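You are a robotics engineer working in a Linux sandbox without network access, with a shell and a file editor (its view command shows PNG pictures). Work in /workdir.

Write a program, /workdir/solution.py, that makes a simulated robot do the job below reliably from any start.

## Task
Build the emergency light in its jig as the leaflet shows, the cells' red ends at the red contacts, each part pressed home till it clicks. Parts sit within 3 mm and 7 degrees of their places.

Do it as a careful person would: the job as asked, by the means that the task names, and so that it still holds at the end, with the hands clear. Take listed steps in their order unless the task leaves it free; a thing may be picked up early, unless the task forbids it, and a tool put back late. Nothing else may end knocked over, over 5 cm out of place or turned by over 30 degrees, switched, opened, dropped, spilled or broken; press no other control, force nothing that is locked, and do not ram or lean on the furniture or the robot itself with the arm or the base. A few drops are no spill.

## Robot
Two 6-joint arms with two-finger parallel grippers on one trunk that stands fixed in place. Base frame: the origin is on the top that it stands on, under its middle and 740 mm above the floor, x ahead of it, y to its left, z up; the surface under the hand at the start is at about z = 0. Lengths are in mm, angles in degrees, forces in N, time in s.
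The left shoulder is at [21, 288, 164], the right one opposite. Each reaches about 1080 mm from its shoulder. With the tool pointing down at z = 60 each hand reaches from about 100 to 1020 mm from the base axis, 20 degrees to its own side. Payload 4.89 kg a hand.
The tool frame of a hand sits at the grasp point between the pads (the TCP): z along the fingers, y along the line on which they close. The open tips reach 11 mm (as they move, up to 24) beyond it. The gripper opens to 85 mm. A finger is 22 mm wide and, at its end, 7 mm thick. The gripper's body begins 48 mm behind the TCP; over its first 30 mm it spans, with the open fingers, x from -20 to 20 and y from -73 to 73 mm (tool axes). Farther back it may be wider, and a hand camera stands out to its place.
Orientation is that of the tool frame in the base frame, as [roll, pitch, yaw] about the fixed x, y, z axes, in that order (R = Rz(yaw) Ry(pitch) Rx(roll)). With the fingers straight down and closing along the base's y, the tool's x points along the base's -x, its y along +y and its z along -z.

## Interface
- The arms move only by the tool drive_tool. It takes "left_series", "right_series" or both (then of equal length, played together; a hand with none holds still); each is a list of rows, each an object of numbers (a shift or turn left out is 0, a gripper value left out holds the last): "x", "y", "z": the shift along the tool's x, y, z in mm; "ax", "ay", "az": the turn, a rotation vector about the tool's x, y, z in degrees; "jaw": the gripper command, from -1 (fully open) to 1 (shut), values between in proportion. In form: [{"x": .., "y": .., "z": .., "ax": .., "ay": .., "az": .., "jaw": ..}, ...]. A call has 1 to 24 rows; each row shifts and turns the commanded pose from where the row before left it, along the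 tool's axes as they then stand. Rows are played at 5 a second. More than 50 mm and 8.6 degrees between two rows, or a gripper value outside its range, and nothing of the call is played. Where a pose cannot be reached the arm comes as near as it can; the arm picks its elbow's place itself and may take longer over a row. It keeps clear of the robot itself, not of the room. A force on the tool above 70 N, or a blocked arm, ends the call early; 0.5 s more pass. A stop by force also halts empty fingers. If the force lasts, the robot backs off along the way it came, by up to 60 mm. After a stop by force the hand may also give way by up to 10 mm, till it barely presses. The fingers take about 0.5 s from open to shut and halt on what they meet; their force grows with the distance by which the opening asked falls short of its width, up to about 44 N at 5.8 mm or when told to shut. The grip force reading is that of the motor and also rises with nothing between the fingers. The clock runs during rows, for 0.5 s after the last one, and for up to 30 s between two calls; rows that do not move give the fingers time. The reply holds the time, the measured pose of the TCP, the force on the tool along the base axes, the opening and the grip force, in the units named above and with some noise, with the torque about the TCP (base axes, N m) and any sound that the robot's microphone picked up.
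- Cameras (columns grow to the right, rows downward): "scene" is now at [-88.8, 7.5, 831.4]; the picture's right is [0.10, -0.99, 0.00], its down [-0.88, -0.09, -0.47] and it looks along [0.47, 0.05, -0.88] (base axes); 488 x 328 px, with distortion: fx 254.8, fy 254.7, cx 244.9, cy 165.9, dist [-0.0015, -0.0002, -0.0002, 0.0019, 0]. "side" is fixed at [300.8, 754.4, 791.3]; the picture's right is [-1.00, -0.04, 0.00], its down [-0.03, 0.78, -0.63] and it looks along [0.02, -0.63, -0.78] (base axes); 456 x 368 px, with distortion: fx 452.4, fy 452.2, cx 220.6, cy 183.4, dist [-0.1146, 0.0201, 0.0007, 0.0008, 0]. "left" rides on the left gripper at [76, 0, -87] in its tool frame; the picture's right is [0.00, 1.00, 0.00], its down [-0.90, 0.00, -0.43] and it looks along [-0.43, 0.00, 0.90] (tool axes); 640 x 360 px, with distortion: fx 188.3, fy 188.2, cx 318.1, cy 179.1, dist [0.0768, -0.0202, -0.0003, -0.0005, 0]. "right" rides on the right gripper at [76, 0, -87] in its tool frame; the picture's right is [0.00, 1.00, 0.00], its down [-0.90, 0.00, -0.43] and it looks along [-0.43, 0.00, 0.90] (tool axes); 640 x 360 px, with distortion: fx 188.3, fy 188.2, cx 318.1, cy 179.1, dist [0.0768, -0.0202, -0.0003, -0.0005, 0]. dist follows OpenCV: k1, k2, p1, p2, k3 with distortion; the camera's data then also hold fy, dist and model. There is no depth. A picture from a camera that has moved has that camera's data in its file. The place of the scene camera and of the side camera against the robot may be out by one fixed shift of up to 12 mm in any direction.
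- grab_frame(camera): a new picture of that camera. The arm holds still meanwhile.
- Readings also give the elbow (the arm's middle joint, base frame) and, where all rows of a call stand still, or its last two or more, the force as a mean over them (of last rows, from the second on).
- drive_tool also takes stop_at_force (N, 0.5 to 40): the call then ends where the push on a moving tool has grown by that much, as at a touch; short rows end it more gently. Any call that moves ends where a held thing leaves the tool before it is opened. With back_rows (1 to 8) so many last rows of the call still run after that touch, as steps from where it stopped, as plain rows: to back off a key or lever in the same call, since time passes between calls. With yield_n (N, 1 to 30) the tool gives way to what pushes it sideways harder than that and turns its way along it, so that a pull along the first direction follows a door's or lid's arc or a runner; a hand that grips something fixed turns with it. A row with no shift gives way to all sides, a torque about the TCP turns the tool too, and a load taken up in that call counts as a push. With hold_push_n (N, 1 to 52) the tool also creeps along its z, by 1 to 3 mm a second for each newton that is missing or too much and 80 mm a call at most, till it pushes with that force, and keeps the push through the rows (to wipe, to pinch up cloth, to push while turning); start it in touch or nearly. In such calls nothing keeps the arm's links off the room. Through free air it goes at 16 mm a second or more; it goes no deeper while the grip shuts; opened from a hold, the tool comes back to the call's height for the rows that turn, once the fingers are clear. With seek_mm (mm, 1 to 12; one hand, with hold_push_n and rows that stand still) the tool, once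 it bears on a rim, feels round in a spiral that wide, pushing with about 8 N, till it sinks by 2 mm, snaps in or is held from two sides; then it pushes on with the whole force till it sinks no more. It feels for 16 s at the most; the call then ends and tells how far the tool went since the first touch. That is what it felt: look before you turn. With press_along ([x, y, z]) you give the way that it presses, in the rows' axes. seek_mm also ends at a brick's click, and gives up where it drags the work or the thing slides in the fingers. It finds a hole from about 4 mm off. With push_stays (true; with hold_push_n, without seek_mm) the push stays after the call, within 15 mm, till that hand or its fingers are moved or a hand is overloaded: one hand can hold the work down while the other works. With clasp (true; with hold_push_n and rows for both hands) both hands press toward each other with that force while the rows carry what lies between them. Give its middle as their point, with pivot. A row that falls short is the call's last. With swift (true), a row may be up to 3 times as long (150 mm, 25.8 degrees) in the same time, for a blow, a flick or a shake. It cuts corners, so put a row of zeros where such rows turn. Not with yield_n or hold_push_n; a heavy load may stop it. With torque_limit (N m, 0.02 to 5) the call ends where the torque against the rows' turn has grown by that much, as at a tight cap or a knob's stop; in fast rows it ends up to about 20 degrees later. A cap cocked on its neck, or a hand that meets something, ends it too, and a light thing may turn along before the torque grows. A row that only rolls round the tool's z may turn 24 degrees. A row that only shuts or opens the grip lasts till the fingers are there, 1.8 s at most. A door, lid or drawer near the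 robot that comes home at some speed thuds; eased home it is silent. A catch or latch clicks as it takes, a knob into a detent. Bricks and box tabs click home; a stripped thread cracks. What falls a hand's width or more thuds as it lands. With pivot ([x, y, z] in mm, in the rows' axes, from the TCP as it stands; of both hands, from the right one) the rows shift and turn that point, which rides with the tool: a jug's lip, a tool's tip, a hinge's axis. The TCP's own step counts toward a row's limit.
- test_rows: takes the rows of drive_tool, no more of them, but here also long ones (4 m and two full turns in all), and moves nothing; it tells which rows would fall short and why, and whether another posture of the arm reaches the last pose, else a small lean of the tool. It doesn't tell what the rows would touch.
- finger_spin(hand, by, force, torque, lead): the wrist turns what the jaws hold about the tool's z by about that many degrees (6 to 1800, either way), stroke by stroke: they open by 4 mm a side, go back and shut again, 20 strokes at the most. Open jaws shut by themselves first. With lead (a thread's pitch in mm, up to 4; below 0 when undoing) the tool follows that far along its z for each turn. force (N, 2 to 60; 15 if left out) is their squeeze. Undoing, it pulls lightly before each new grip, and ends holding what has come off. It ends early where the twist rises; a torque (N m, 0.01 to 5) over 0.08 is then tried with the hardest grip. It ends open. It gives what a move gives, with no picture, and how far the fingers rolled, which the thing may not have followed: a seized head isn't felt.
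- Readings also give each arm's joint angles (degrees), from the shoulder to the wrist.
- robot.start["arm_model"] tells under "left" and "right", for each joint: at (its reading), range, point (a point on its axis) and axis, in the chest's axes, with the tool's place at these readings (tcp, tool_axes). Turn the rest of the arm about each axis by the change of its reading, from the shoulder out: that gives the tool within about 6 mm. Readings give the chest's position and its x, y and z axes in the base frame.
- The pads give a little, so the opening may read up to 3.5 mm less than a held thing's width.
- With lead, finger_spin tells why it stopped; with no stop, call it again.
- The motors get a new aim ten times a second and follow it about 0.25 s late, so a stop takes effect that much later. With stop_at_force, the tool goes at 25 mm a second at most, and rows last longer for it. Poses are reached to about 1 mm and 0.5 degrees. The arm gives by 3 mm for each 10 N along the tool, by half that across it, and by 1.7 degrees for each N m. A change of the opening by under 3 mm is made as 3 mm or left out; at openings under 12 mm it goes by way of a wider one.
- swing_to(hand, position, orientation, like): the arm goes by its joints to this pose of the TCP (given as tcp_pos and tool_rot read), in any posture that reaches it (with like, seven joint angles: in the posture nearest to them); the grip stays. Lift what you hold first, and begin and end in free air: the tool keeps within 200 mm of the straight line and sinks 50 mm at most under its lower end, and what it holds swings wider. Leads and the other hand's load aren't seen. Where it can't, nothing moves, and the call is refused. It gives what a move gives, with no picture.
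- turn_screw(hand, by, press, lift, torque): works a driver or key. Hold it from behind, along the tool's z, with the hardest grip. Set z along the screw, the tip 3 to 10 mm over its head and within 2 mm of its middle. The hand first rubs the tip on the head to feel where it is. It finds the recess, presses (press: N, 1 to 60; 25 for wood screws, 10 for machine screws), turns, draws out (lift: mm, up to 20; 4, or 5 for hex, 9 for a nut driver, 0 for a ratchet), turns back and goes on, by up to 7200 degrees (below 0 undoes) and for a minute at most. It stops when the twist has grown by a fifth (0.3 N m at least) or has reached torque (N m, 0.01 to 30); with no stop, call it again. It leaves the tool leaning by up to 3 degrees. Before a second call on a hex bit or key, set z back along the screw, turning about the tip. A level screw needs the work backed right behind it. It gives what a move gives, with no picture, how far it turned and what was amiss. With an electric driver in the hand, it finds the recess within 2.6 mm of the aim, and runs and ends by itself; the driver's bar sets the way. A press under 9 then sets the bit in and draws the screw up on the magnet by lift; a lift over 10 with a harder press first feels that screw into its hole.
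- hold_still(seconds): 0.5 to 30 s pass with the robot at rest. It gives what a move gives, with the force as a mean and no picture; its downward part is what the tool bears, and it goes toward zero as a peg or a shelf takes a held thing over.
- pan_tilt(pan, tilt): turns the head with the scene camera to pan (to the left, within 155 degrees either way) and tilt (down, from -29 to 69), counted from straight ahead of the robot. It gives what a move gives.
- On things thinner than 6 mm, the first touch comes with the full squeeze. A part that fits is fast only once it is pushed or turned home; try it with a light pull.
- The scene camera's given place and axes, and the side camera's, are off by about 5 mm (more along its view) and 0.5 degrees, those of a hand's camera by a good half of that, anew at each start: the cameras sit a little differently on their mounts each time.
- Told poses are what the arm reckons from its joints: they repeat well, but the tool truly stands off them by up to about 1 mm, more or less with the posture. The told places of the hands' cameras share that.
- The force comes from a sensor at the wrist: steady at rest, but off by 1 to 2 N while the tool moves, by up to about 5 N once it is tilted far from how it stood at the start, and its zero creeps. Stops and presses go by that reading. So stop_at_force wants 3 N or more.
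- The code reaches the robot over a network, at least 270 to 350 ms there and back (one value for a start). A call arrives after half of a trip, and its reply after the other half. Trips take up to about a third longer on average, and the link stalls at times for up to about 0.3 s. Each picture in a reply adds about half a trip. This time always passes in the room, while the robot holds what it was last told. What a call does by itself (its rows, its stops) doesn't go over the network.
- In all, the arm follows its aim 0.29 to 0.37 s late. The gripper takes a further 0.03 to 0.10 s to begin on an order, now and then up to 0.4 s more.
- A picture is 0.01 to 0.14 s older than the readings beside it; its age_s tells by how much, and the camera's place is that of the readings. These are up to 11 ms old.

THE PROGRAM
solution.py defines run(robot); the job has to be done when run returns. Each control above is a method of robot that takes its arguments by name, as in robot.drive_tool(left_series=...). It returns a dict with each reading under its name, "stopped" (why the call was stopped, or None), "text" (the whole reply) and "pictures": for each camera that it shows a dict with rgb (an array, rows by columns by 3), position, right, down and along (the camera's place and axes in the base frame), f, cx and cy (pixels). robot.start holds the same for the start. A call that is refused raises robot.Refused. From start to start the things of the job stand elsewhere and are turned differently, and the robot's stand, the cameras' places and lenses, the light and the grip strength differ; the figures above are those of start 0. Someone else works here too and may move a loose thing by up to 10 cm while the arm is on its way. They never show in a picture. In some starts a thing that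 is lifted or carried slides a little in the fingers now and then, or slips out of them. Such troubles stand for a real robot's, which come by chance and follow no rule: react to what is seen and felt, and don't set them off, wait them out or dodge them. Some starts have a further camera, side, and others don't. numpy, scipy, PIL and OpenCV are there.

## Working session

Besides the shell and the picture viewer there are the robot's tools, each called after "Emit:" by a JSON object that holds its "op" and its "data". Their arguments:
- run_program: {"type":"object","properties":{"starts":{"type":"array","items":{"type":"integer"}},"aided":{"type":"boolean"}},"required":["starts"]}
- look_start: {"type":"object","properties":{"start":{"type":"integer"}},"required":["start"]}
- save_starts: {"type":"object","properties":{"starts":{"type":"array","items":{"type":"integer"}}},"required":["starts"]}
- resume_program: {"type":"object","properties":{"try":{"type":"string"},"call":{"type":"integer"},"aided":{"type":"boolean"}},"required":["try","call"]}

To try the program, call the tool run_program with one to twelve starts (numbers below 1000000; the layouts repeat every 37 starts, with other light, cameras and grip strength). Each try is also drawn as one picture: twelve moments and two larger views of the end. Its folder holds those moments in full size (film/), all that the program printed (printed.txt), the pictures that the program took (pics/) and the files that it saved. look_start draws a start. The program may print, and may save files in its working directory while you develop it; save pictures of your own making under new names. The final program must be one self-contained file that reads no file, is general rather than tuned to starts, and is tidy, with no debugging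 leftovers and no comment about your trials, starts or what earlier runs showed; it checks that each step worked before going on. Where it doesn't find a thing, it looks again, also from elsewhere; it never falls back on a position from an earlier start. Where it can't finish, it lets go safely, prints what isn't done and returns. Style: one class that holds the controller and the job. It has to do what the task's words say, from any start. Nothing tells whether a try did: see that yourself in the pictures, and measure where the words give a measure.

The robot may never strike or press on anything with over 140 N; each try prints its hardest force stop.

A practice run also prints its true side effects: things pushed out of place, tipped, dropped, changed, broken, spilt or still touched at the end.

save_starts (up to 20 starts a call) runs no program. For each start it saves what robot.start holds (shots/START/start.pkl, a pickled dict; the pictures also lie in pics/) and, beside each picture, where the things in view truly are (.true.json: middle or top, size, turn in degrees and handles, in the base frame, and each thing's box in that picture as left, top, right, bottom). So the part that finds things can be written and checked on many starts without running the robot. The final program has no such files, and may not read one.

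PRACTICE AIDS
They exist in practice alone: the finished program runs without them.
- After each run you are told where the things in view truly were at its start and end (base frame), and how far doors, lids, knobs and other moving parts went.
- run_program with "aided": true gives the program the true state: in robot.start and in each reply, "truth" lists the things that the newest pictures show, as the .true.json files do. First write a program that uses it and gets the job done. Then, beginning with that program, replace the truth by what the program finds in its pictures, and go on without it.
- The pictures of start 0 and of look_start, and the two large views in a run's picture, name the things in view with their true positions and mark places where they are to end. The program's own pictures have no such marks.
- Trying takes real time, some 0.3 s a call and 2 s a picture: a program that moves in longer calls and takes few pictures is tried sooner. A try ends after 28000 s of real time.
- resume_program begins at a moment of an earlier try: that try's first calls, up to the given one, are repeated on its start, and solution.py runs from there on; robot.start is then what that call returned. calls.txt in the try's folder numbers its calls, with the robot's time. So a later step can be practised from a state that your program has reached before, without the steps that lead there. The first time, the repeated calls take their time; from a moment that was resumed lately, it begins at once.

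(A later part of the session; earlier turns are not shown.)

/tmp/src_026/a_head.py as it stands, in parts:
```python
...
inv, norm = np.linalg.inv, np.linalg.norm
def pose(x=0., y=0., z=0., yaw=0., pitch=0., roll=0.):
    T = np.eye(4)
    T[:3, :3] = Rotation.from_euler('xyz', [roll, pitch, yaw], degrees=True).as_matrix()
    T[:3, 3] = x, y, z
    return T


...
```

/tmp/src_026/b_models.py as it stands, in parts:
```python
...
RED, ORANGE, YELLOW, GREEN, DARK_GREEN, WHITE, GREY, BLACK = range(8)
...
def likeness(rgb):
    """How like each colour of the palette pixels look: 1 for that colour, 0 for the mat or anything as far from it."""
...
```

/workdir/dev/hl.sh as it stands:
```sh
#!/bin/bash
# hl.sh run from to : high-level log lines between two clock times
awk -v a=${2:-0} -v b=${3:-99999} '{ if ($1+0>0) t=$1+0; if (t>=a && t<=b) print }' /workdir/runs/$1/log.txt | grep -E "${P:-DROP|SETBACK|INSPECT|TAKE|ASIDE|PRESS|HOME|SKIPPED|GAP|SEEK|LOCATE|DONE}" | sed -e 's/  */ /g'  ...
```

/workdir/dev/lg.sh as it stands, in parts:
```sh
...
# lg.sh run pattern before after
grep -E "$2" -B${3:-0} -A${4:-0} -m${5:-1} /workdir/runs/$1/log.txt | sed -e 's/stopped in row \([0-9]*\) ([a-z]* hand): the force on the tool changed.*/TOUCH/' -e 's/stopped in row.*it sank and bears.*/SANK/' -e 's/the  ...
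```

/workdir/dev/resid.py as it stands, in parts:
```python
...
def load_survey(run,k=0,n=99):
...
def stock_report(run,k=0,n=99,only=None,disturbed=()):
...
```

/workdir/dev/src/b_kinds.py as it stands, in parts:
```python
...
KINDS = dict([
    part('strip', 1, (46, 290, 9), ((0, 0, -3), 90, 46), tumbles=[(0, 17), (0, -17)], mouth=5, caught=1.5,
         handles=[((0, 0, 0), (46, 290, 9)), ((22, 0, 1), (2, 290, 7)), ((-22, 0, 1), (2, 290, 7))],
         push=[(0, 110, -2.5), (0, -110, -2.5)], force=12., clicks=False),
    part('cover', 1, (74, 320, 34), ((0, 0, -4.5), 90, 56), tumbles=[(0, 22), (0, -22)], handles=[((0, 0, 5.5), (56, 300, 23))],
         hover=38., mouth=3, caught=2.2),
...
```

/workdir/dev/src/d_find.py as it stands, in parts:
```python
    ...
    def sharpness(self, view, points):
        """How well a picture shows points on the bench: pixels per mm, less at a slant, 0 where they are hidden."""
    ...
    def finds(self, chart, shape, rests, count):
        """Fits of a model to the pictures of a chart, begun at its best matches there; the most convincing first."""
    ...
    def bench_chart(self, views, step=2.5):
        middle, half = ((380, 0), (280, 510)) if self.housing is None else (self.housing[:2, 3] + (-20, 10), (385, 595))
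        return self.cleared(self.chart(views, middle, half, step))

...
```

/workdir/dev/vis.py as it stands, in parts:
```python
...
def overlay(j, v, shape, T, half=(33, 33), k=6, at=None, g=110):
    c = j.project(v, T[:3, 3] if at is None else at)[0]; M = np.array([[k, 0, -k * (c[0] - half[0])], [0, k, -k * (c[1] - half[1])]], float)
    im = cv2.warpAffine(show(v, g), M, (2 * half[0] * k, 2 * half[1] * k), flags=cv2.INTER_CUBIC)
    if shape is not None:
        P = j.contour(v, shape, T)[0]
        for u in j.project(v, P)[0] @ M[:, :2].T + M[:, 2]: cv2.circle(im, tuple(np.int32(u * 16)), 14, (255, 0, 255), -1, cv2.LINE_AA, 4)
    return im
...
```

Emit:
{"op": "run_program", "data": {"starts": [19,23,24,25,26,27,28,29,30,31,32,33], "aided": true}}

```text
start 19: the program ran to its end; ended at 1824 s after 1492 calls; force stops 0; side effects: none; picture: runs/027_start19/film.png
truly, at the start (base frame, mm): white led strip middle [158.0, 118.0, 5.0], turned 98.0 degrees; green cell middle [403.0, -191.0, 7.0], turned 32.0 degrees; green cell middle [279.0, -224.0, 13.0], turned -103.0 degrees; green cell middle [471.0, -204.0, 7.0], turned -67.0 degrees; charger board middle [391.0, 467.0, 9.0], turned 155.0 degrees; red fuse middle [375.0, 337.0, 6.0], turned 163.0 degrees; terminal block middle [418.0, 296.0, 9.0], turned -84.0 degrees; cable grommet middle [284.0, 344.0, 6.0], turned -137.0 degrees; opal dome middle [166.0, -88.0, 7.0], turned 4.0 degrees; opal dome middle [196.0, -238.0, 7.0], turned 33.0 degrees; pilot cap middle [383.0, -284.0, 7.0], turned 65.0 degrees; clear cover middle [418.0, 58.0, 17.0], turned -89.0 degrees; emergency light leaflet middle [583.0, 115.0, 133.0], turned -93.0 degrees; cell rest middle [278.0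, -225.0, 6.0], turned -103.0 degrees; fuse stand middle [295.0, 400.0, 6.0], turned -90.0 degrees; emergency light housing middle [300.0, 70.0, 21.0], turned -90.0 degrees
truly, at the end (base frame, mm): white led strip middle [158.0, 118.0, 5.0], turned 98.0 degrees; green cell middle [403.0, -191.0, 7.0], turned 32.0 degrees; green cell middle [279.0, -224.0, 13.0], turned -103.0 degrees; green cell middle [471.0, -204.0, 7.0], turned -67.0 degrees; charger board middle [391.0, 467.0, 9.0], turned 155.0 degrees; red fuse middle [375.0, 337.0, 6.0], turned 163.0 degrees; terminal block middle [418.0, 296.0, 9.0], turned -84.0 degrees; cable grommet middle [148.0, 367.0, 6.0], turned 7.0 degrees; cable grommet middle [300.0, 229.0, 15.0], turned -90.0 degrees; opal dome middle [166.0, -88.0, 7.0], turned 4.0 degrees; opal dome middle [196.0, -238.0, 7.0], turned 33.0 degrees; pilot cap middle [383.0, -284.0, 7.0], turned 65.0 degrees; clear cover middle [402.0, 6.0, 17.0], turned -89.0 degrees; fuse stand middle [295.0, 400.0, 6.0], turned -90.0 degrees; cell rest middle [278.0, -225.0, 6.0], turned -103.0 degrees
Trying again: no hand can take the grommet.
Trying again: no hand can take the grommet.
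Trying again: no hand can take the grommet.
Trying again: no hand can take the grommet.
Trying again: no hand can take the grommet.
Trying again: no hand can take the grommet.
Trying again: no hand can take the grommet.
Trying again: no hand can take the grommet.
Trying again: no hand can take the grommet.
Stopped: the grommet could not be fitted. Not fitted: grommet, board, fuse, terminal, cell, cell, cell, strip, cap, dome, dome, cover.

start 23: the program ran to its end; ended at 841 s after 483 calls; force stops 0; side effects: none; picture: runs/027_start23/film.png
truly, at the start (base frame, mm): white led strip middle [207.0, 118.0, 5.0], turned 95.0 degrees; green cell middle [255.0, -167.0, 7.0], turned 177.0 degrees; green cell middle [225.0, -302.0, 7.0], turned -40.0 degrees; green cell middle [303.0, -381.0, 7.0], turned 53.0 degrees; charger board middle [262.0, 311.0, 9.0], turned 16.0 degrees; red fuse middle [548.0, 302.0, 6.0], turned 65.0 degrees; terminal block middle [366.0, 259.0, 9.0], turned 167.0 degrees; cable grommet middle [310.0, 434.0, 6.0], turned -92.0 degrees; cable grommet middle [302.0, 242.0, 6.0], turned -120.0 degrees; opal dome middle [107.0, 0.0, 7.0], turned 148.0 degrees; opal dome middle [454.0, -308.0, 7.0], turned -24.0 degrees; pilot cap middle [433.0, -184.0, 7.0], turned -138.0 degrees; clear cover middle [467.0, 43.0, 17.0], turned -89.0 degrees; emergency light leaflet middle [630.0, 26.0, 133.0], turned -87.0 degrees; fuse stand middle [345.0, 350.0, 6.0], turned -90.0 degrees; cell rest middle [380.0, -265.0, 6.0], turned -90.0 degrees
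truly, at the end (base frame, mm): white led strip middle [351.0, 20.0, 37.0], turned 90.0 degrees; green cell middle [351.0, -48.0, 15.0], turned -90.0 degrees; green cell middle [351.0, -80.0, 15.0], turned -90.0 degrees; charger board middle [351.0, 41.0, 17.0], turned -90.0 degrees; red fuse middle [351.0, 91.0, 16.0], turned 89.0 degrees; terminal block middle [351.0, 125.0, 13.0], turned 91.0 degrees; cable grommet middle [351.0, -139.0, 15.0], turned 90.0 degrees; cable grommet middle [351.0, 178.0, 15.0], turned -90.0 degrees; opal dome middle [351.0, 90.0, 41.0], turned -122.0 degrees; opal dome middle [351.0, -50.0, 41.0], turned -25.0 degrees; pilot cap middle [351.0, 20.0, 41.0], turned -138.0 degrees; clear cover middle [351.0, 19.0, 37.0], turned -90.0 degrees; cell rest middle [380.0, -265.0, 6.0], turned -90.0 degrees; fuse stand middle [345.0, 350.0, 6.0], turned -90.0 degrees
The emergency light is built.

start 24: the program ran to its end; ended at 1222 s after 718 calls; force stops 0; side effects: none; picture: runs/027_start24/film.png
truly, at the start (base frame, mm): white led strip middle [234.0, 14.0, 5.0], turned 105.0 degrees; green cell middle [350.0, -300.0, 13.0], turned -83.0 degrees; green cell middle [477.0, -312.0, 7.0], turned 49.0 degrees; green cell middle [242.0, -365.0, 7.0], turned 139.0 degrees; charger board middle [347.0, 180.0, 9.0], turned 18.0 degrees; red fuse middle [399.0, 288.0, 6.0], turned -67.0 degrees; terminal block middle [272.0, 290.0, 9.0], turned -52.0 degrees; cable grommet middle [495.0, 307.0, 6.0], turned -102.0 degrees; cable grommet middle [173.0, 248.0, 6.0], turned -100.0 degrees; opal dome middle [149.0, -208.0, 7.0], turned 51.0 degrees; opal dome middle [202.0, -430.0, 7.0], turned 61.0 degrees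; clear cover middle [473.0, 34.0, 17.0], turned -90.0 degrees; emergency light leaflet middle [630.0, -201.0, 133.0], turned -89.0 degrees; fuse stand middle [345.0, 250.0, 6.0], turned -90.0 degrees; cell rest middle [355.0, -342.0, 6.0], turned -83.0 degrees; emergency light housing middle [350.0, -80.0, 21.0], turned -90.0 degrees
truly, at the end (base frame, mm): white led strip middle [350.0, -80.0, 37.0], turned 90.0 degrees; green cell middle [350.0, -114.0, 15.0], turned -90.0 degrees; green cell middle [350.0, -146.0, 15.0], turned -90.0 degrees; green cell middle [350.0, -179.0, 15.0], turned -90.0 degrees; charger board middle [350.0, -58.0, 17.0], turned -90.0 degrees; red fuse middle [350.0, -7.0, 16.0], turned 90.0 degrees; terminal block middle [350.0, 26.0, 13.0], turned 90.0 degrees; cable grommet middle [350.0, -238.0, 15.0], turned 90.0 degrees; cable grommet middle [350.0, 79.0, 15.0], turned 91.0 degrees; opal dome middle [350.0, -10.0, 41.0], turned 21.0 degrees; opal dome middle [350.0, -150.0, 41.0], turned 60.0 degrees; pilot cap middle [350.0, -80.0, 41.0], turned -37.0 degrees; clear cover middle [350.0, -80.0, 37.0], turned -90.0 degrees; emergency light leaflet middle [630.0, -201.0, 133.0], turned -89.0 degrees; cell rest middle [355.0, -342.0, 6.0], turned -83.0 degrees
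Trying again: the right hand was stopped on its way.
Trying again: the terminal is not where it was.
Trying again: the cell has slipped out of the fingers.
The emergency light is built.

start 25: the program ran to its end; ended at 1195 s after 662 calls; force stops 0; side effects: none; picture: runs/027_start25/film.png
truly, at the start (base frame, mm): white led strip middle [215.0, 98.0, 5.0], turned -94.0 degrees; green cell middle [287.0, -202.0, 7.0], turned -147.0 degrees; green cell middle [183.0, -224.0, 7.0], turned -120.0 degrees; green cell middle [264.0, -318.0, 7.0], turned 78.0 degrees; charger board middle [310.0, 418.0, 9.0], turned 113.0 degrees; red fuse middle [163.0, 367.0, 6.0], turned -11.0 degrees; terminal block middle [414.0, 302.0, 9.0], turned -117.0 degrees; cable grommet middle [314.0, 265.0, 6.0], turned 50.0 degrees; cable grommet middle [133.0, -63.0, 6.0], turned 92.0 degrees; opal dome middle [509.0, -245.0, 7.0], turned 78.0 degrees; opal dome middle [457.0, -296.0, 7.0], turned -93.0 degrees; clear cover middle [474.0, -33.0, 17.0], turned -92.0 degrees; emergency light leaflet middle [641.0, 22.0, 133.0], turned -88.0 degrees; cell rest middle [380.0, -265.0, 6.0], turned -90.0 degrees; emergency light housing middle [350.0, 20.0, 21.0], turned -90.0 degrees; fuse stand middle [345.0, 350.0, 6.0], turned -90.0 degrees
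truly, at the end (base frame, mm): white led strip middle [350.0, 21.0, 37.0], turned -90.0 degrees; green cell middle [349.0, -14.0, 15.0], turned -90.0 degrees; green cell middle [349.0, -46.0, 15.0], turned -90.0 degrees; green cell middle [349.0, -78.0, 15.0], turned -90.0 degrees; charger board middle [349.0, 43.0, 17.0], turned 90.0 degrees; red fuse middle [349.0, 93.0, 16.0], turned 90.0 degrees; terminal block middle [349.0, 127.0, 13.0], turned -90.0 degrees; cable grommet middle [349.0, 179.0, 15.0], turned -90.0 degrees; cable grommet middle [349.0, -138.0, 15.0], turned 90.0 degrees; opal dome middle [350.0, 91.0, 41.0], turned 77.0 degrees; opal dome middle [349.0, -49.0, 41.0], turned -93.0 degrees; pilot cap middle [350.0, 21.0, 41.0], turned -2.0 degrees; clear cover middle [349.0, 21.0, 37.0], turned -90.0 degrees; cell rest middle [380.0, -265.0, 6.0], turned -90.0 degrees; fuse stand middle [345.0, 350.0, 6.0], turned -90.0 degrees
Trying again: the left hand was stopped on its way.
The emergency light is built.

start 26: the program ran to its end; ended at 961 s after 562 calls; force stops 1, the hardest at 70 N; side effects: none; picture: runs/027_start26/film.png
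truly, at the start (base frame, mm): white led strip middle [250.0, 84.0, 5.0], turned -92.0 degrees; green cell middle [329.0, -142.0, 7.0], turned 5.0 degrees; green cell middle [396.0, -197.0, 13.0], turned -72.0 degrees; green cell middle [246.0, -264.0, 7.0], turned -142.0 degrees; charger board middle [142.0, 135.0, 9.0], turned -46.0 degrees; red fuse middle [446.0, 294.0, 6.0], turned 172.0 degrees; terminal block middle [105.0, 231.0, 9.0], turned 16.0 degrees; cable grommet middle [334.0, 300.0, 6.0], turned -88.0 degrees; cable grommet middle [426.0, 346.0, 6.0], turned 140.0 degrees; opal dome middle [144.0, -73.0, 7.0], turned 101.0 degrees; opal dome middle [321.0, -253.0, 7.0], turned 71.0 degrees; pilot cap middle [176.0, -10.0, 7.0], turned 59.0 degrees; clear cover middle [479.0, 44.0, 17.0], turned -92.0 degrees; emergency light leaflet middle [642.0, 77.0, 133.0], turned -90.0 degrees; cell rest middle [396.0, -197.0, 6.0], turned -72.0 degrees; fuse stand middle [345.0, 400.0, 6.0], turned -90.0 degrees
truly, at the end (base frame, mm): white led strip middle [350.0, 70.0, 37.0], turned -90.0 degrees; green cell middle [351.0, 35.0, 15.0], turned -90.0 degrees; green cell middle [351.0, 3.0, 15.0], turned -90.0 degrees; green cell middle [351.0, -29.0, 15.0], turned -90.0 degrees; charger board middle [351.0, 92.0, 17.0], turned -90.0 degrees; red fuse middle [351.0, 142.0, 16.0], turned -91.0 degrees; terminal block middle [351.0, 176.0, 13.0], turned 90.0 degrees; cable grommet middle [351.0, 228.0, 15.0], turned -87.0 degrees; cable grommet middle [351.0, -89.0, 15.0], turned 89.0 degrees; opal dome middle [350.0, 140.0, 41.0], turned -169.0 degrees; opal dome middle [350.0, 0.0, 41.0], turned 72.0 degrees; pilot cap middle [350.0, 70.0, 41.0],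 turned 119.0 degrees; clear cover middle [351.0, 70.0, 37.0], turned -90.0 degrees; fuse stand middle [345.0, 400.0, 6.0], turned -90.0 degrees; cell rest middle [396.0, -196.0, 6.0], turned -72.0 degrees
Trying again: the cell has slipped out of the fingers.
The emergency light is built.

start 27: the program ran to its end; ended at 1345 s after 735 calls; force stops 0; side effects: none; picture: runs/027_start27/film.png
truly, at the start (base frame, mm): white led strip middle [224.0, -146.0, 5.0], turned 70.0 degrees; green cell middle [514.0, -317.0, 7.0], turned -42.0 degrees; green cell middle [385.0, -385.0, 13.0], turned -118.0 degrees; green cell middle [563.0, -479.0, 7.0], turned 102.0 degrees; charger board middle [193.0, 104.0, 9.0], turned -48.0 degrees; red fuse middle [142.0, 232.0, 6.0], turned 40.0 degrees; terminal block middle [419.0, 233.0, 9.0], turned 98.0 degrees; cable grommet middle [90.0, -120.0, 6.0], turned -16.0 degrees; cable grommet middle [320.0, 322.0, 6.0], turned -149.0 degrees; opal dome middle [20.0, -269.0, 7.0], turned 41.0 degrees; opal dome middle [273.0, -385.0, 7.0], turned -112.0 degrees; clear cover middle [462.0, -79.0, 17.0], turned -93.0 degrees; emergency light leaflet middle [628.0, -46.0, 133.0], turned -88.0 degrees; emergency light housing middle [350.0, -80.0, 21.0], turned -90.0 degrees; cell rest middle [385.0, -386.0, 6.0], turned -118.0 degrees; fuse stand middle [345.0, 250.0, 6.0], turned -90.0 degrees
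truly, at the end (base frame, mm): white led strip middle [350.0, -81.0, 37.0], turned 90.0 degrees; green cell middle [350.0, -115.0, 15.0], turned -90.0 degrees; green cell middle [350.0, -147.0, 15.0], turned -90.0 degrees; green cell middle [350.0, -179.0, 15.0], turned -90.0 degrees; charger board middle [350.0, -58.0, 17.0], turned -90.0 degrees; red fuse middle [350.0, -8.0, 16.0], turned 90.0 degrees; terminal block middle [350.0, 26.0, 13.0], turned 90.0 degrees; cable grommet middle [350.0, -239.0, 15.0], turned 90.0 degrees; cable grommet middle [350.0, 78.0, 15.0], turned 90.0 degrees; opal dome middle [350.0, -151.0, 41.0], turned -165.0 degrees; opal dome middle [350.0, -11.0, 41.0], turned -112.0 degrees; pilot cap middle [350.0, -81.0, 41.0], turned 19.0 degrees; clear cover middle [350.0, -80.0, 37.0], turned -90.0 degrees; cell rest middle [384.0, -386.0, 6.0], turned -118.0 degrees
Trying again: the fingers did not close on the cell.
Trying again: the right hand was stopped on its way.
Trying again: the right hand was stopped on its way.
The emergency light is built.

start 28: the program ran to its end; ended at 2110 s after 1173 calls; force stops 0; side effects: none; picture: runs/027_start28/film.png
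truly, at the start (base frame, mm): white led strip middle [161.0, 11.0, 5.0], turned 125.0 degrees; green cell middle [387.0, -317.0, 13.0], turned -92.0 degrees; green cell middle [507.0, -389.0, 7.0], turned -28.0 degrees; green cell middle [373.0, -459.0, 7.0], turned 125.0 degrees; charger board middle [250.0, 287.0, 9.0], turned -39.0 degrees; red fuse middle [518.0, 205.0, 6.0], turned -91.0 degrees; terminal block middle [357.0, 144.0, 9.0], turned 95.0 degrees; cable grommet middle [170.0, -177.0, 6.0], turned 110.0 degrees; cable grommet middle [94.0, 195.0, 6.0], turned -33.0 degrees; opal dome middle [451.0, -249.0, 7.0], turned 37.0 degrees; opal dome middle [219.0, -163.0, 7.0], turned 113.0 degrees; clear cover middle [455.0, -6.0, 17.0], turned -89.0 degrees; emergency light leaflet middle [630.0, -101.0, 133.0], turned -87.0 degrees; cell rest middle [385.0, -360.0, 6.0], turned -92.0 degrees; emergency light housing middle [350.0, -80.0, 21.0], turned -90.0 degrees; fuse stand middle [345.0, 250.0, 6.0], turned -90.0 degrees
truly, at the end (base frame, mm): white led strip middle [161.0, 11.0, 5.0], turned 125.0 degrees; green cell middle [387.0, -317.0, 13.0], turned -92.0 degrees; green cell middle [507.0, -389.0, 7.0], turned -28.0 degrees; green cell middle [373.0, -459.0, 7.0], turned 125.0 degrees; charger board middle [351.0, -59.0, 17.0], turned -90.0 degrees; red fuse middle [518.0, 205.0, 6.0], turned -91.0 degrees; terminal block middle [358.0, 161.0, 9.0], turned 91.0 degrees; cable grommet middle [351.0, -239.0, 15.0], turned 88.0 degrees; cable grommet middle [351.0, 78.0, 15.0], turned -89.0 degrees; opal dome middle [451.0, -249.0, 7.0], turned 37.0 degrees; opal dome middle [219.0, -163.0, 7.0], turned 113.0 degrees; pilot cap middle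 [267.0, -298.0, 7.0], turned -146.0 degrees; clear cover middle [455.0, -6.0, 17.0], turned -89.0 degrees; cell rest middle [385.0, -360.0, 6.0], turned -92.0 degrees
Trying again: no fuse is to be seen.
Trying again: the fingers did not close on the fuse.
Trying again: the fingers did not close on the fuse.
Trying again: the fingers did not close on the fuse.
Trying again: the fingers did not close on the fuse.
Trying again: the fuse has moved.
Trying again: the fingers did not close on the fuse.
Trying again: the fingers did not close on the fuse.
Trying again: the fuse is not where it was.
Stopped: the fuse could not be fitted. Not fitted: fuse, terminal, cell, cell, cell, strip, cap, dome, dome, cover.

start 29: the program ran to its end; ended at 666 s after 400 calls; force stops 0; side effects: none; picture: runs/027_start29/film.png
truly, at the start (base frame, mm): white led strip middle [155.0, 54.0, 5.0], turned 72.0 degrees; green cell middle [479.0, -260.0, 7.0], turned 103.0 degrees; green cell middle [380.0, -264.0, 13.0], turned -90.0 degrees; green cell middle [499.0, -381.0, 7.0], turned -66.0 degrees; charger board middle [311.0, 246.0, 9.0], turned 18.0 degrees; red fuse middle [537.0, 286.0, 6.0], turned -56.0 degrees; terminal block middle [208.0, 338.0, 9.0], turned -63.0 degrees; cable grommet middle [370.0, 437.0, 6.0], turned 33.0 degrees; cable grommet middle [425.0, 324.0, 6.0], turned 78.0 degrees; opal dome middle [281.0, -411.0, 7.0], turned 6.0 degrees; opal dome middle [209.0, -178.0, 7.0], turned -3.0 degrees; pilot cap middle [415.0, -22.0, 7.0], turned 84.0 degrees; clear cover middle [481.0, 2.0, 17.0], turned -89.0 degrees; emergency light leaflet middle [634.0, 11.0, 133.0], turned -90.0 degrees; cell rest middle [380.0, -265.0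, 6.0], turned -90.0 degrees; emergency light housing middle [350.0, 20.0, 21.0], turned -90.0 degrees
truly, at the end (base frame, mm): white led strip middle [350.0, 19.0, 37.0], turned 90.0 degrees; green cell middle [351.0, -48.0, 15.0], turned -90.0 degrees; green cell middle [351.0, -16.0, 15.0], turned -90.0 degrees; green cell middle [351.0, -80.0, 15.0], turned -90.0 degrees; charger board middle [351.0, 41.0, 17.0], turned -90.0 degrees; red fuse middle [351.0, 91.0, 16.0], turned 89.0 degrees; terminal block middle [351.0, 125.0, 13.0], turned -90.0 degrees; cable grommet middle [351.0, -139.0, 15.0], turned 92.0 degrees; cable grommet middle [351.0, 178.0, 15.0], turned -90.0 degrees; opal dome middle [350.0, -51.0, 41.0], turned 36.0 degrees; opal dome middle [350.0, 89.0, 41.0], turned 86.0 degrees; pilot cap middle [350.0, 19.0, 41.0], turned 53.0 degrees; clear cover middle [351.0, 19.0, 37.0], turned -90.0 degrees; cell rest middle [380.0, -265.0, 6.0], turned -90.0 degrees; fuse stand middle [345.0, 350.0, 6.0], turned -90.0 degrees
The emergency light is built.

start 30: the program ran to its end; ended at 798 s after 488 calls; force stops 0; side effects: none; picture: runs/027_start30/film.png
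truly, at the start (base frame, mm): white led strip middle [183.0, 97.0, 5.0], turned -88.0 degrees; green cell middle [418.0, -176.0, 7.0], turned -94.0 degrees; green cell middle [329.0, -221.0, 13.0], turned -88.0 degrees; green cell middle [462.0, -270.0, 7.0], turned -53.0 degrees; charger board middle [330.0, 325.0, 9.0], turned 119.0 degrees; red fuse middle [234.0, 375.0, 6.0], turned -9.0 degrees; terminal block middle [75.0, 157.0, 9.0], turned -44.0 degrees; cable grommet middle [185.0, 365.0, 6.0], turned -103.0 degrees; cable grommet middle [239.0, 321.0, 6.0], turned -30.0 degrees; opal dome middle [287.0, -339.0, 7.0], turned -161.0 degrees; opal dome middle [73.0, -87.0, 7.0], turned -176.0 degrees; clear cover middle [422.0, 69.0, 17.0], turned -96.0 degrees; emergency light leaflet middle [589.0, 103.0, 133.0], turned -90.0 degrees; cell rest middle [329.0, -222.0, 6.0], turned -88.0 degrees; emergency light housing middle [300.0, 70.0, 21.0], turned -90.0 degrees
truly, at the end (base frame, mm): white led strip middle [300.0, 69.0, 37.0], turned -90.0 degrees; green cell middle [301.0, 3.0, 15.0], turned -90.0 degrees; green cell middle [301.0, -29.0, 15.0], turned -90.0 degrees; charger board middle [301.0, 92.0, 17.0], turned 90.0 degrees; red fuse middle [301.0, 142.0, 16.0], turned -90.0 degrees; terminal block middle [301.0, 176.0, 13.0], turned 90.0 degrees; cable grommet middle [301.0, -89.0, 15.0], turned 88.0 degrees; cable grommet middle [301.0, 228.0, 15.0], turned -89.0 degrees; opal dome middle [300.0, -1.0, 41.0], turned -131.0 degrees; opal dome middle [300.0, 139.0, 41.0], turned -84.0 degrees; pilot cap middle [300.0, 69.0, 41.0], turned -96.0 degrees; clear cover middle [301.0, 70.0, 37.0], turned -90.0 degrees; cell rest middle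 [329.0, -221.0, 6.0], turned -88.0 degrees; fuse stand middle [295.0, 400.0, 6.0], turned -90.0 degrees
The emergency light is built.

start 31: the program ran to its end; ended at 729 s after 456 calls; force stops 0; side effects: none; picture: runs/027_start31/film.png
truly, at the start (base frame, mm): white led strip middle [213.0, -124.0, 5.0], turned 102.0 degrees; green cell middle [445.0, -293.0, 7.0], turned -102.0 degrees; green cell middle [461.0, -362.0, 7.0], turned 108.0 degrees; green cell middle [309.0, -327.0, 7.0], turned -154.0 degrees; charger board middle [510.0, 145.0, 9.0], turned 80.0 degrees; red fuse middle [106.0, 23.0, 6.0], turned 62.0 degrees; terminal block middle [116.0, 279.0, 9.0], turned -119.0 degrees; cable grommet middle [346.0, 129.0, 6.0], turned 139.0 degrees; cable grommet middle [85.0, -52.0, 6.0], turned 14.0 degrees; opal dome middle [114.0, -211.0, 7.0], turned 133.0 degrees; opal dome middle [234.0, -369.0, 7.0], turned -73.0 degrees; clear cover middle [461.0, -81.0, 17.0], turned -89.0 degrees; emergency light leaflet middle [637.0, -113.0, 133.0], turned -92.0 degrees; cell rest middle [380.0, -365.0, 6.0], turned -90.0 degrees; emergency light housing middle [350.0, -80.0, 21.0], turned -90.0 degrees; fuse stand middle [345.0, 250.0, 6.0], turned -90.0 degrees
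truly, at the end (base frame, mm): white led strip middle [350.0, -81.0, 37.0], turned 90.0 degrees; green cell middle [350.0, -115.0, 15.0], turned -91.0 degrees; green cell middle [350.0, -179.0, 15.0], turned -90.0 degrees; green cell middle [350.0, -147.0, 15.0], turned -90.0 degrees; charger board middle [350.0, -58.0, 17.0], turned 90.0 degrees; terminal block middle [350.0, 26.0, 13.0], turned -90.0 degrees; cable grommet middle [350.0, 78.0, 15.0], turned 90.0 degrees; cable grommet middle [350.0, -239.0, 15.0], turned 91.0 degrees; opal dome middle [350.0, -11.0, 41.0], turned 105.0 degrees; opal dome middle [350.0, -151.0, 41.0], turned -73.0 degrees; pilot cap middle [350.0, -81.0, 41.0], turned -96.0 degrees; clear cover middle [350.0, -80.0, 37.0], turned -90.0 degrees; cell rest middle [380.0, -365.0, 6.0], turned -90.0 degrees
The emergency light is built.

start 32: the program ran to its end; ended at 728 s after 451 calls; force stops 0; side effects: none; picture: runs/027_start32/film.png
truly, at the start (base frame, mm): white led strip middle [167.0, 76.0, 5.0], turned -120.0 degrees; green cell middle [472.0, -213.0, 7.0], turned -100.0 degrees; green cell middle [523.0, -252.0, 7.0], turned 87.0 degrees; green cell middle [454.0, -322.0, 7.0], turned 171.0 degrees; charger board middle [531.0, 318.0, 9.0], turned 108.0 degrees; red fuse middle [296.0, 221.0, 6.0], turned -26.0 degrees; terminal block middle [157.0, 343.0, 9.0], turned 160.0 degrees; cable grommet middle [279.0, 404.0, 6.0], turned -149.0 degrees; cable grommet middle [430.0, 237.0, 6.0], turned -142.0 degrees; opal dome middle [143.0, -155.0, 7.0], turned 23.0 degrees; opal dome middle [245.0, -144.0, 7.0], turned -17.0 degrees; clear cover middle [467.0, -14.0, 17.0], turned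 -81.0 degrees; emergency light leaflet middle [644.0, 40.0, 133.0], turned -90.0 degrees; fuse stand middle [345.0, 350.0, 6.0], turned -90.0 degrees; emergency light housing middle [350.0, 20.0, 21.0], turned -90.0 degrees; cell rest middle [380.0, -265.0, 6.0], turned -90.0 degrees
truly, at the end (base frame, mm): white led strip middle [351.0, 21.0, 37.0], turned -90.0 degrees; green cell middle [351.0, -15.0, 15.0], turned -90.0 degrees; green cell middle [351.0, -47.0, 15.0], turned -90.0 degrees; green cell middle [351.0, -79.0, 15.0], turned -90.0 degrees; charger board middle [351.0, 42.0, 17.0], turned 90.0 degrees; red fuse middle [351.0, 92.0, 17.0], turned 90.0 degrees; terminal block middle [351.0, 126.0, 13.0], turned -90.0 degrees; cable grommet middle [351.0, -138.0, 15.0], turned 88.0 degrees; cable grommet middle [351.0, 179.0, 15.0], turned -89.0 degrees; opal dome middle [351.0, -49.0, 41.0], turned -37.0 degrees; opal dome middle [351.0, 91.0, 41.0], turned 42.0 degrees; pilot cap middle [351.0, 21.0, 41.0], turned 62.0 degrees; clear cover middle [351.0, 20.0, 37.0], turned -90.0 degrees; cell rest middle [380.0, -265.0, 6.0], turned -90.0 degrees; fuse stand middle [345.0, 350.0, 6.0], turned -90.0 degrees
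The emergency light is built.

start 33: the program ran to its end; ended at 1020 s after 568 calls; force stops 1, the hardest at 70 N; side effects: none; picture: runs/027_start33/film.png
truly, at the start (base frame, mm): white led strip middle [205.0, -68.0, 5.0], turned -91.0 degrees; green cell middle [447.0, -307.0, 7.0], turned 92.0 degrees; green cell middle [363.0, -374.0, 13.0], turned -103.0 degrees; green cell middle [182.0, -286.0, 7.0], turned 39.0 degrees; charger board middle [313.0, 157.0, 9.0], turned 84.0 degrees; red fuse middle [97.0, 255.0, 6.0], turned -174.0 degrees; terminal block middle [135.0, 58.0, 9.0], turned 34.0 degrees; cable grommet middle [185.0, 139.0, 6.0], turned -8.0 degrees; cable grommet middle [142.0, 192.0, 6.0], turned -105.0 degrees; opal dome middle [243.0, -403.0, 7.0], turned 10.0 degrees; opal dome middle [54.0, -88.0, 7.0], turned -44.0 degrees; pilot cap middle [531.0, -308.0, 7.0], turned -14.0 degrees; clear cover middle [465.0, -60.0, 17.0], turned -97.0 degrees; emergency light leaflet middle [646.0, -45.0, 133.0], turned -91.0 degrees; cell rest middle [363.0, -374.0, 6.0], turned -103.0 degrees; emergency light housing middle [350.0, -80.0, 21.0], turned -90.0 degrees
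truly, at the end (base frame, mm): white led strip middle [350.0, -79.0, 37.0], turned -90.0 degrees; green cell middle [350.0, -115.0, 15.0], turned -90.0 degrees; green cell middle [350.0, -179.0, 15.0], turned -90.0 degrees; green cell middle [350.0, -147.0, 15.0], turned -90.0 degrees; charger board middle [350.0, -58.0, 17.0], turned 90.0 degrees; red fuse middle [350.0, -7.0, 17.0], turned 90.0 degrees; terminal block middle [350.0, 26.0, 13.0], turned 90.0 degrees; cable grommet middle [350.0, 79.0, 15.0], turned 90.0 degrees; cable grommet middle [350.0, -238.0, 15.0], turned 91.0 degrees; opal dome middle [350.0, -149.0, 41.0], turned 10.0 degrees; opal dome middle [350.0, -9.0, 41.0], turned -133.0 degrees; pilot cap middle [350.0, -79.0, 41.0], turned -14.0 degrees; clear cover middle [350.0, -80.0, 37.0], turned -90.0 degrees; cell rest middle [363.0, -374.0, 6.0], turned -103.0 degrees
Trying again: the fingers did not close on the grommet.
The emergency light is built.
```

```bash
cd /workdir/dev; grep -n "STOCK" /workdir/runs/027_start28/log.txt | head -5 | cut -c1-900; P="SETBACK|INSPECT|TAKE|HOME|OVERVIEW" ./hl.sh 027_start28 0 900; echo; grep -B6 -A3 -E "force on the tool (rose|above|exceed)|70 N" /workdir/runs/027_start26/log.txt | cut -c1-260 | head -30
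```

```text
24:  46.6 STOCK 8 False [('strip', [160, 14, 5]), ('cover', [455, -5, 17]), ('board', [249, 289, 10]), ('cell', [386, -318, 13]), ('cell', [503, -391, 7]), ('cell', [369, -457, 13]), ('terminal', [357, 144, 9]), ('dome', [450, -250, 7]), ('dome', [220, -165, 7]), ('rest', [384, -362, 6]), ('stand', [346, 252, 6]), ('grommet', [170, -179, 6]), ('grommet', [93, 196, 6]), ('cap', [266, -300, 6])]
42:  96.0 STOCK 14 False [('strip', [160, 14, 5]), ('cover', [455, -5, 17]), ('board', [249, 289, 10]), ('cell', [369, -457, 13]), ('cell', [503, -391, 7]), ('cell', [386, -318, 13]), ('terminal', [357, 144, 9]), ('dome', [450, -250, 7]), ('dome', [220, -165, 7]), ('rest', [384, -362, 6]), ('stand', [346, 252, 6]), ('grommet', [170, -179, 6]), ('grommet', [93, 196, 6]), ('cap', [266, -300, 6])]
220: 382.4 STOCK 10 False [('strip', [160, 14, 5]), ('cover', [455, -5, 17]), ('cell', [503, -391, 7]), ('cell', [369, -457, 13]), ('cell', [386, -318, 13]), ('terminal', [357, 144, 9]), ('fuse', [389, 65, 54]), ('dome', [450, -250, 7]), ('dome', [219, -165, 7]), ('rest', [384, -362, 6]), ('stand', [345, 251, 6]), ('cap', [267, -300, 7])]
255: 482.4 STOCK 14 True [('strip', [160, 14, 5]), ('cover', [455, -5, 17]), ('cell', [369, -457, 13]), ('cell', [503, -391, 7]), ('cell', [386, -318, 13]), ('terminal', [357, 144, 9]), ('fuse', [289, 122, 52]), ('dome', [450, -250, 7]), ('dome', [219, -165, 7]), ('rest', [384, -362, 6]), ('stand', [345, 251, 6]), ('cap', [267, -300, 7])]
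311: 606.2 STOCK 10 False [('strip', [160, 14, 5]), ('cover', [455, -5, 17]), ('cell', [503, -391, 7]), ('cell', [369, -457, 13]), ('cell', [386, -318, 13]), ('terminal', [357, 143, 9]), ('fuse', [390, 64, 51]), ('dome', [450, -250, 7]), ('dome', [219, -165, 7]), ('rest', [384, -362, 6]), ('stand', [343, 252, 6]), ('cap', [267, -300, 7])]
 9.3 OVERVIEW unknown unknown
 107.3 INSPECT grommet [ 0.8 -0.5 0. ] 90.6 tilt 90 sup 0.62 len 314 flat [ 95. 194. 6.] mytilt 90
 119.0 TAKE grommet ('left', 3, 38, 3) False 46 True
 134.4 INSPECT grommet [-0.1 0.1 0. ] 0.0 tilt 90 sup 0.78 len 309 flat [200. 149. 6.] mytilt 90
 152.3 TAKE grommet ('right', 0, 0) True 14 True
 184.6 HOME grommet True
 188.3 INSPECT grommet [-0.7 -0.7 0. ] 0.2 tilt 90 sup 0.79 len 313 flat [ 169. -178. 6.] mytilt 90
 201.2 TAKE grommet ('right', -8, 38, 3) False 42 True
 217.7 INSPECT grommet [ 0.2 -0.8 0. ] -0.1 tilt 90 sup 0.96 len 313 flat [ 170. -121. 6.] mytilt 90
 229.8 TAKE grommet ('right', 0, 0) True 6 True
 258.2 HOME grommet True
 265.6 INSPECT board [-0.2 -0.1 0.5] 0.5 tilt 0 sup 0.81 len 410 flat [250. 287. 9.] mytilt 0
 276.8 TAKE board ('left', 3, 38, 2) False 51 True
 290.1 INSPECT board [-0.8 -0.2 0.5] -0.1 tilt 0 sup 0.85 len 437 flat [260. 180. 9.] mytilt 0
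 300.3 TAKE board ('left', 180, 0) True 19 True
 319.1 HOME board True
 SETBACK no fuse is to be seen
 327.8 OVERVIEW unknown unknown
 530.9 INSPECT fuse [-155.3 -56.5 9.5] -174.3 tilt 90 sup 0.26 len 487 FALLEN lean 16 [363. 148. 16.] mytilt 106
 530.9 INSPECT fuse [-155.3 -56.5 9.5] -174.3 tilt 90 sup 0.26 len 487 FALLEN lean 16 [363. 148. 16.] mytilt 106
 SETBACK the fingers did not close on the fuse
 552.5 OVERVIEW unknown unknown
 761.5 INSPECT fuse [-167.8 -57.4 11. ] 19.2 tilt 90 sup 0.21 len 598 FALLEN lean 77 [350. 148. 17.] mytilt 167
 761.5 INSPECT fuse [-167.8 -57.4 11. ] 19.2 tilt 90 sup 0.21 len 598 FALLEN lean 77 [350. 148. 17.] mytilt 167
 SETBACK the fingers did not close on the fuse
 783.8 OVERVIEW unknown unknown

  66.3     l 4 [333.9, 299.6, 54.3] [-179.9, -0.2, -177.3] F [-0.3, -0.2, -0.5] w 18.9
  66.3 TAKE grommet ('left', 5, 0, 2) False 43 True
  71.8     l 20 [350.6, 300.0, 55.4] [-179.6, 0.1, -59.8] F [-0.2, 0.0, 0.0] w 18.9
  71.8 look 11 sight_load
  71.8 LOAD grommet before [ 0.4  0.6 -0.8] 154.2 tilt 90 after [ 0.3  0.8 -0.8] 154.2 tilt 90 sup 0.83 len 289 sup 0.99 len 47
  73.8     l 2 [350.6, 299.1, 55.6] [179.9, 0.3, -59.8] F [-0.4, 0.2, -0.1] w 18.9
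  76.8     l 10 [350.2, 298.9, 26.3] [179.9, -0.2, -60.3] F [-0.9, -0.1, -0.5] w 18.9 stops so far: 1, the hardest at 70 N stopped in row 10 (left hand): the force on the tool passed its limit at 70 N (the readings are from after the stop); the commanded pose 
  76.8 GAP 0.1
  78.2     l 1 [350.7, 298.9, 25.9] [180.0, -0.4, -60.3] F [0.1, -0.2, -0.4] w 27.6 stops so far: 1, the hardest at 70 N
  80.2     l 5 [350.6, 298.7, 68.4] [-179.9, -0.3, -60.3] F [-0.1, -0.3, -0.4] w 27.6 stops so far: 1, the hardest at 70 N
  85.1     l 17 [407.8, 300.1, 57.0] [179.7, -19.9, -180.0] F [-0.6, 0.5, 0.6] w 85.1 stops so far: 1, the hardest at 70 N
  85.1 look 12 inspect
  85.1 look 13 inspect
  85.1 INSPECT grommet [ 0.6 -0.1 -0. ] -0.1 tilt 90 sup 0.88 len 316 flat [351. 299.   6.] mytilt 90
  90.5     l 12 [394.5, 323.7, 49.7] [-180.0, -57.0, -150.1] F [0.2, 1.9, 0.7] w 32.4 stops so far: 1, the hardest at 70 N
  90.5 look 14 locate
  90.5 LOCATE grommet [ 0.5 -0.1  0. ] -0.3 tilt 90 sup 0.88 len 267
  94.1     l 10 [368.9, 309.4, 23.6] [-180.0, -57.0, -150.1] F [0.4, 1.8, 1.1] w 32.4 stops so far: 1, the hardest at 70 N
  95.5     l 1 [368.8, 309.4, 23.6] [-180.0, -57.0, -150.1] F [0.4, 1.9, 1.1] w 20.0 stops so far: 1, the hardest at 70 N
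  97.7     l 4 [368.8, 309.4, 51.0] [-180.0, -57.0, -150.1] F [0.8, 2.1, 0.8] w 20.0 stops so far: 1, the hardest at 70 N
  97.7 TAKE grommet ('left', 0, 0) True 9 True
 103.5     l 21 [349.8, 211.4, 63.9] [179.8, 32.5, -90.0] F [-1.3, -0.5, 0.1] w 20.0 stops so far: 1, the hardest at 70 N
 103.5 look 15 sight_load
 103.5 HOUSING [-0.2  0.8  0. ] -0.2 tilt 0 sup 0.80 len 581
 103.5 LOAD grommet before [-0.3  0.8 -0.4] 0.1 tilt 1 after [-0.3  1.  -0.4] 0.1 tilt 1 sup 0.98 len 51
 105.5     l 2 [349.6, 211.5, 63.9] [-179.7, 33.2, -90.3] F [-0.9, -0.8, 0.4] w 20.0 stops so far: 1, the hardest at 70 N
 108.1     l 10 [350.9, 211.8, 42.5] [-179.8, 33.2, -89.8] F [-1.4, -1.8, 1.0] w 20.0 stops so far: 1, the hardest at 70 N stopped in row 8 (left hand): the force on the tool changed by as much as was asked; the commanded pose now lies on the row's line, as fa
 108.1 GAP 6.9
 109.5     l 1 [350.9, 212.0, 42.5] [179.6, 33.2, -90.1] F [-1.8, -0.8, 0.5] w 26.0 stops so far: 1, the hardest at 70 N
 111.6     l 5 [350.6, 193.8, 79.6] [179.6, 33.2, -90.1] F [-1.7, -0.4, -0.2] w 26.0 stops so far: 1, the hardest at 70 N
```

```bash
cd /workdir/dev; for s in 24 25 26 27 33; do echo == $s; grep -B4 SETBACK /workdir/runs/027_start$s/log.txt | sed -e 's/  */ /g' | cut -c1-250; done
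```

```text
== 24
 309.8 r 1 [271.4, 290.0, 32.3] [180.0, 0.0, 37.6] F [-0.6, 0.4, -0.1] w 16.1
 311.9 r 4 [271.4, 290.3, 60.1] [180.0, 0.0, 37.6] F [-0.6, 1.2, -0.4] w 16.1
 311.9 TAKE terminal ('right', 180, 0) True 35 True
 318.1 r 34 [281.3, 19.1, 75.0] [179.9, -0.4, -125.4] F [-1.1, 1.0, -0.4] w 0.0 stopped in row 24 (right hand): the held thing left the tool; the commanded pose is now the measured one
 SETBACK the right hand was stopped on its way
--
 403.8 l 13 [395.2, 69.2, 90.7] [-179.8, 12.0, 120.2] F [0.3, -0.9, -0.1] w 85.0
 403.8 look 49 inspect
 409.1 l 17 [395.6, 108.9, 90.6] [-180.0, 12.2, -120.0] F [-0.2, -0.7, -0.5] w 85.0
 409.1 look 50 inspect
 SETBACK the terminal is not where it was
--
 795.0 LOCATE cell [ 1.6 0.7 -0. ] 0.4 tilt 34 sup 0.54 len 373
 798.7 r 11 [234.7, -209.6, 25.7] [-179.6, 0.4, 90.2] F [-0.5, 0.6, 0.3] w 26.2
 800.1 r 1 [234.7, -209.6, 25.7] [-179.6, 0.4, 90.2] F [-0.2, 0.4, 0.4] w 13.6
 802.1 r 4 [234.4, -209.7, 54.3] [-179.7, 0.4, 90.2] F [-0.8, 0.4, 0.0] w 0.0 stopped in row 4 (right hand): the held thing left the tool; the commanded pose is now the measured one
 SETBACK the cell has slipped out of the fingers
== 25
 130.5 l 1 [327.6, 281.3, 23.4] [-179.8, -57.1, -129.9] F [-0.1, 4.9, 1.2] w 19.8
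 132.7 l 4 [327.4, 281.2, 51.7] [-179.8, -57.1, -129.8] F [-0.6, 4.1, 0.1] w 19.8
 132.7 TAKE grommet ('left', 0, 0) True 12 True
 136.3 l 21 [317.9, 250.3, 81.6] [144.2, -1.8, -111.1] F [-2.1, 5.1, -0.7] w 0.0 stopped in row 12 (left hand): the held thing left the tool; the commanded pose is now the measured one
 SETBACK the left hand was stopped on its way
== 26
 392.0 LOAD cell before [ 0.6 0.7 -0. ] -0.1 tilt 1 after [0.6 0.8 0.3] -0.1 tilt 1 sup 0.65 len 125
 394.0 r 2 [350.5, 35.8, 60.4] [179.8, -0.3, 179.9] F [0.4, -0.6, -0.3] w 14.0 stops so far: 1, the hardest at 70 N
 395.9 r 9 [351.0, 35.9, 50.7] [179.9, -0.8, 180.0] F [0.2, -0.7, 0.9] w 0.0 stops so far: 1, the hardest at 70 N stopped in row 4 (right hand): the held thing left the tool; the commanded pose is now the measured one
 395.9 GAP 16.8
 SETBACK the cell has slipped out of the fingers
== 27
 437.2 LOCATE cell [ 0.1 -0.1 6. ] -0.1 tilt 0 sup 0.58 len 363
 441.1 r 11 [563.7, -479.2, 32.3] [179.9, 0.2, 11.8] F [-0.2, -0.1, 0.4] w 26.4
 442.6 r 1 [564.3, -479.6, 37.5] [179.8, 0.0, 11.8] F [-3.0, 0.5, 12.6] w 0.0
 444.5 r 1 [564.3, -479.6, 37.6] [179.9, 0.1, 11.8] F [0.3, 0.7, -0.1] w 25.9
 SETBACK the fingers did not close on the cell
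--
 554.7 r 1 [561.2, -468.3, 26.1] [179.9, 0.0, 11.4] F [-1.1, 0.6, 0.3] w 13.7
 557.0 r 4 [561.1, -468.7, 54.3] [179.9, 0.0, 11.4] F [-0.8, 0.3, -0.7] w 13.7
 557.0 TAKE cell ('right', 0, 0) True 15 True
 562.1 r 27 [430.6, -237.4, 69.4] [-179.9, 0.2, 131.8] F [-0.8, 0.2, -0.2] w 0.0 stopped in row 18 (right hand): the held thing left the tool; the commanded pose is now the measured one
 SETBACK the right hand was stopped on its way
--
1007.0 r 1 [20.1, -260.4, 26.8] [179.9, -37.8, -89.9] F [0.8, 0.9, -0.6] w 30.0
1009.4 r 4 [19.9, -260.9, 54.7] [179.9, -37.8, -89.9] F [1.4, 1.0, -1.3] w 30.0
1009.4 TAKE dome ('right', -9, 38, 5) False 61 True
1012.0 r 13 [83.5, -194.0, 69.3] [-179.8, -37.9, -114.1] F [0.3, 0.7, -1.5] w 0.0 stopped in row 6 (right hand): the held thing left the tool; the commanded pose is now the measured one
 SETBACK the right hand was stopped on its way
== 33
 124.0 LOCATE grommet [ 0.8 -0.2 -0. ] -0.0 tilt 90 sup 0.88 len 268
 127.8 r 11 [185.6, 135.2, 28.4] [179.7, 20.1, -97.9] F [0.9, 1.9, 0.3] w 31.2
 129.3 r 1 [185.5, 135.2, 28.3] [179.7, 20.1, -98.2] F [0.8, 2.0, 0.2] w 0.0
 130.8 r 1 [185.5, 135.2, 28.3] [179.7, 20.1, -98.2] F [0.7, 1.8, 0.3] w 30.8
 SETBACK the fingers did not close on the grommet
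```

```bash
cd /workdir/dev; export OMP_NUM_THREADS=1; cat > /tmp/x.py <<'EOF'
exec(open('resid.py').read())
j,ch=stock_report('027_start28',0)
j,views,truth=load_survey('027_start28',0)
T=pose(518,205,6,-91+270)@pose(roll=90)
print([round(float(j.sharpness(v,T[None,:3,3])[0]),2) for v in views])
ch2=j.bench_chart(views); k=KINDS['fuse']
print([(round(f.merit,2),round(f.support,2),f.pose[:2,3].round()) for f in j.finds(ch2,k.shape,[(k.rests[0],360)],6)])
order=np.argsort([-j.sharpness(v,T[None,:3,3])[0] for v in views])[:4]
ims=[overlay(j,views[i],k.shape,T,(36,36),4) for i in order]
i,kk=np.unravel_index(norm(ch2.places[...,:2]-T[:2,3],axis=2).argmin(),ch2.places.shape[:2])
c=[cv2.resize(np.uint8(255*x.likeness[i-24:i+24,kk-24:kk+24][...,[RED,WHITE,GREY]]),(288,288),interpolation=cv2.INTER_NEAREST) for x in (ch,ch2)]
cv2.imwrite('/workdir/pics/a.png',np.vstack([np.hstack(ims),np.hstack(c+c)])[...,::-1])
EOF
python3 - < /tmp/x.py;  P="SETBACK|INSPECT|TAKE|HOME|LOCATE|STOCK" W=400 ./hl.sh 027_start33 100 330; grep -m1 -B3 "70 N" /workdir/runs/027_start33/log.txt | cut -c1-200
```

```text
027_start28 14 strip 115/41 (x64/40) cover 129/83 (x74/53) board 98/71 (x22/11) cell 153/91,152/97,152/79 (x24/13) termi 127/74 (x37/12) fuse  MISSING (x42/17) dome 164/82,125/51 (x34/21) rest 117/59 (x24/28) stand 136/95 (x22/10) gromm 164/98,159/96 (x69/38) cap 128/86 (x18/0)
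[0.31, 0.24, 0.0, 0.55, 0.34, 0.0, 0.0, 0.0, 0.57, 0.0, 0.0, 0.0, 0.0, 0.0]
[(np.float64(0.81), np.float64(0.39), array([ 72., 115.])), (np.float64(0.43), np.float64(0.18), array([ 448., -249.])), (np.float64(0.43), np.float64(0.17), array([ 450., -254.])), (np.float64(0.42), np.float64(0.19), array([ 454., -252.])), (np.float64(0.42), np.float64(0.19), array([ 450., -245.])), (np.float64(0.42), np.float64(0.17), array([ 453., -247.]))]
 103.8 STOCK 13 True [('strip', [206, -71, 4]), ('cover', [461, -62, 17]), ('board', [315, 158, 9]), ('cell', [440, -307, 13]), ('cell', [362, -375, 13]), ('cell', [182, -288, 7]), ('terminal', [136, 58, 9]), ('fuse', [97, 255, 6]), ('dome', [54, -90, 7]), ('dome', [243, -406, 7]), ('rest', [362, -376, 6]), ('stand', [347, 251, 6]), ('grommet', [186, 139, 6]), ('grommet', [142, 191, 6]), ('cap', [
 112.5 INSPECT grommet [ 0.9 -0.1 0. ] 0.4 tilt 90 sup 0.81 len 320 flat [186. 139. 6.] mytilt 90
 124.0 LOCATE grommet [ 0.8 -0.2 -0. ] -0.0 tilt 90 sup 0.88 len 268
 SETBACK the fingers did not close on the grommet
 197.0 STOCK 10 True [('strip', [206, -71, 4]), ('cover', [461, -62, 17]), ('board', [315, 158, 9]), ('cell', [362, -375, 13]), ('cell', [440, -307, 13]), ('cell', [182, -288, 7]), ('terminal', [136, 58, 9]), ('fuse', [97, 255, 6]), ('dome', [54, -90, 7]), ('dome', [243, -406, 7]), ('rest', [362, -376, 6]), ('stand', [347, 251, 6]), ('grommet', [142, 191, 6]), ('grommet', [232, 210, 6]), ('cap', [
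 231.3 INSPECT grommet [ 0.7 -0.2 0. ] -0.3 tilt 90 sup 0.66 len 666 flat [232. 210. 6.] mytilt 90
 239.9 LOCATE grommet [ 0.6 -0.3 0. ] -0.3 tilt 90 sup 0.85 len 657
 247.2 TAKE grommet ('left', 0, 0) True 10 True
 275.7 HOME grommet True
 296.5 INSPECT grommet [-0.2 -0.8 0. ] 0.9 tilt 90 sup 0.61 len 716 flat [142. 191. 6.] mytilt 90
 311.3 LOCATE grommet [-0.2 -0.8 0. ] 1.1 tilt 90 sup 0.78 len 674
 318.7 TAKE grommet ('left', -1, 38, 3) False 51 True
 853.0 look 94 locate
 853.0 LOCATE dome [-0.4 -0.6  0. ] 0.0 tilt 0 sup 0.80 len 213
 857.1     r 12 [54.3, -88.2, 25.0] [179.8, 0.0, -89.8] F [0.0, 0.2, -0.1] w 42.4
 858.3     r 1 [54.2, -88.2, 25.2] [179.8, -0.1, -89.8] F [-0.2, 0.1, 0.2] w 30.0 stops so far: 1, the hardest at 70 N stopped in row 1 (right hand): the force on the tool passed its limit at 70 N (th
```

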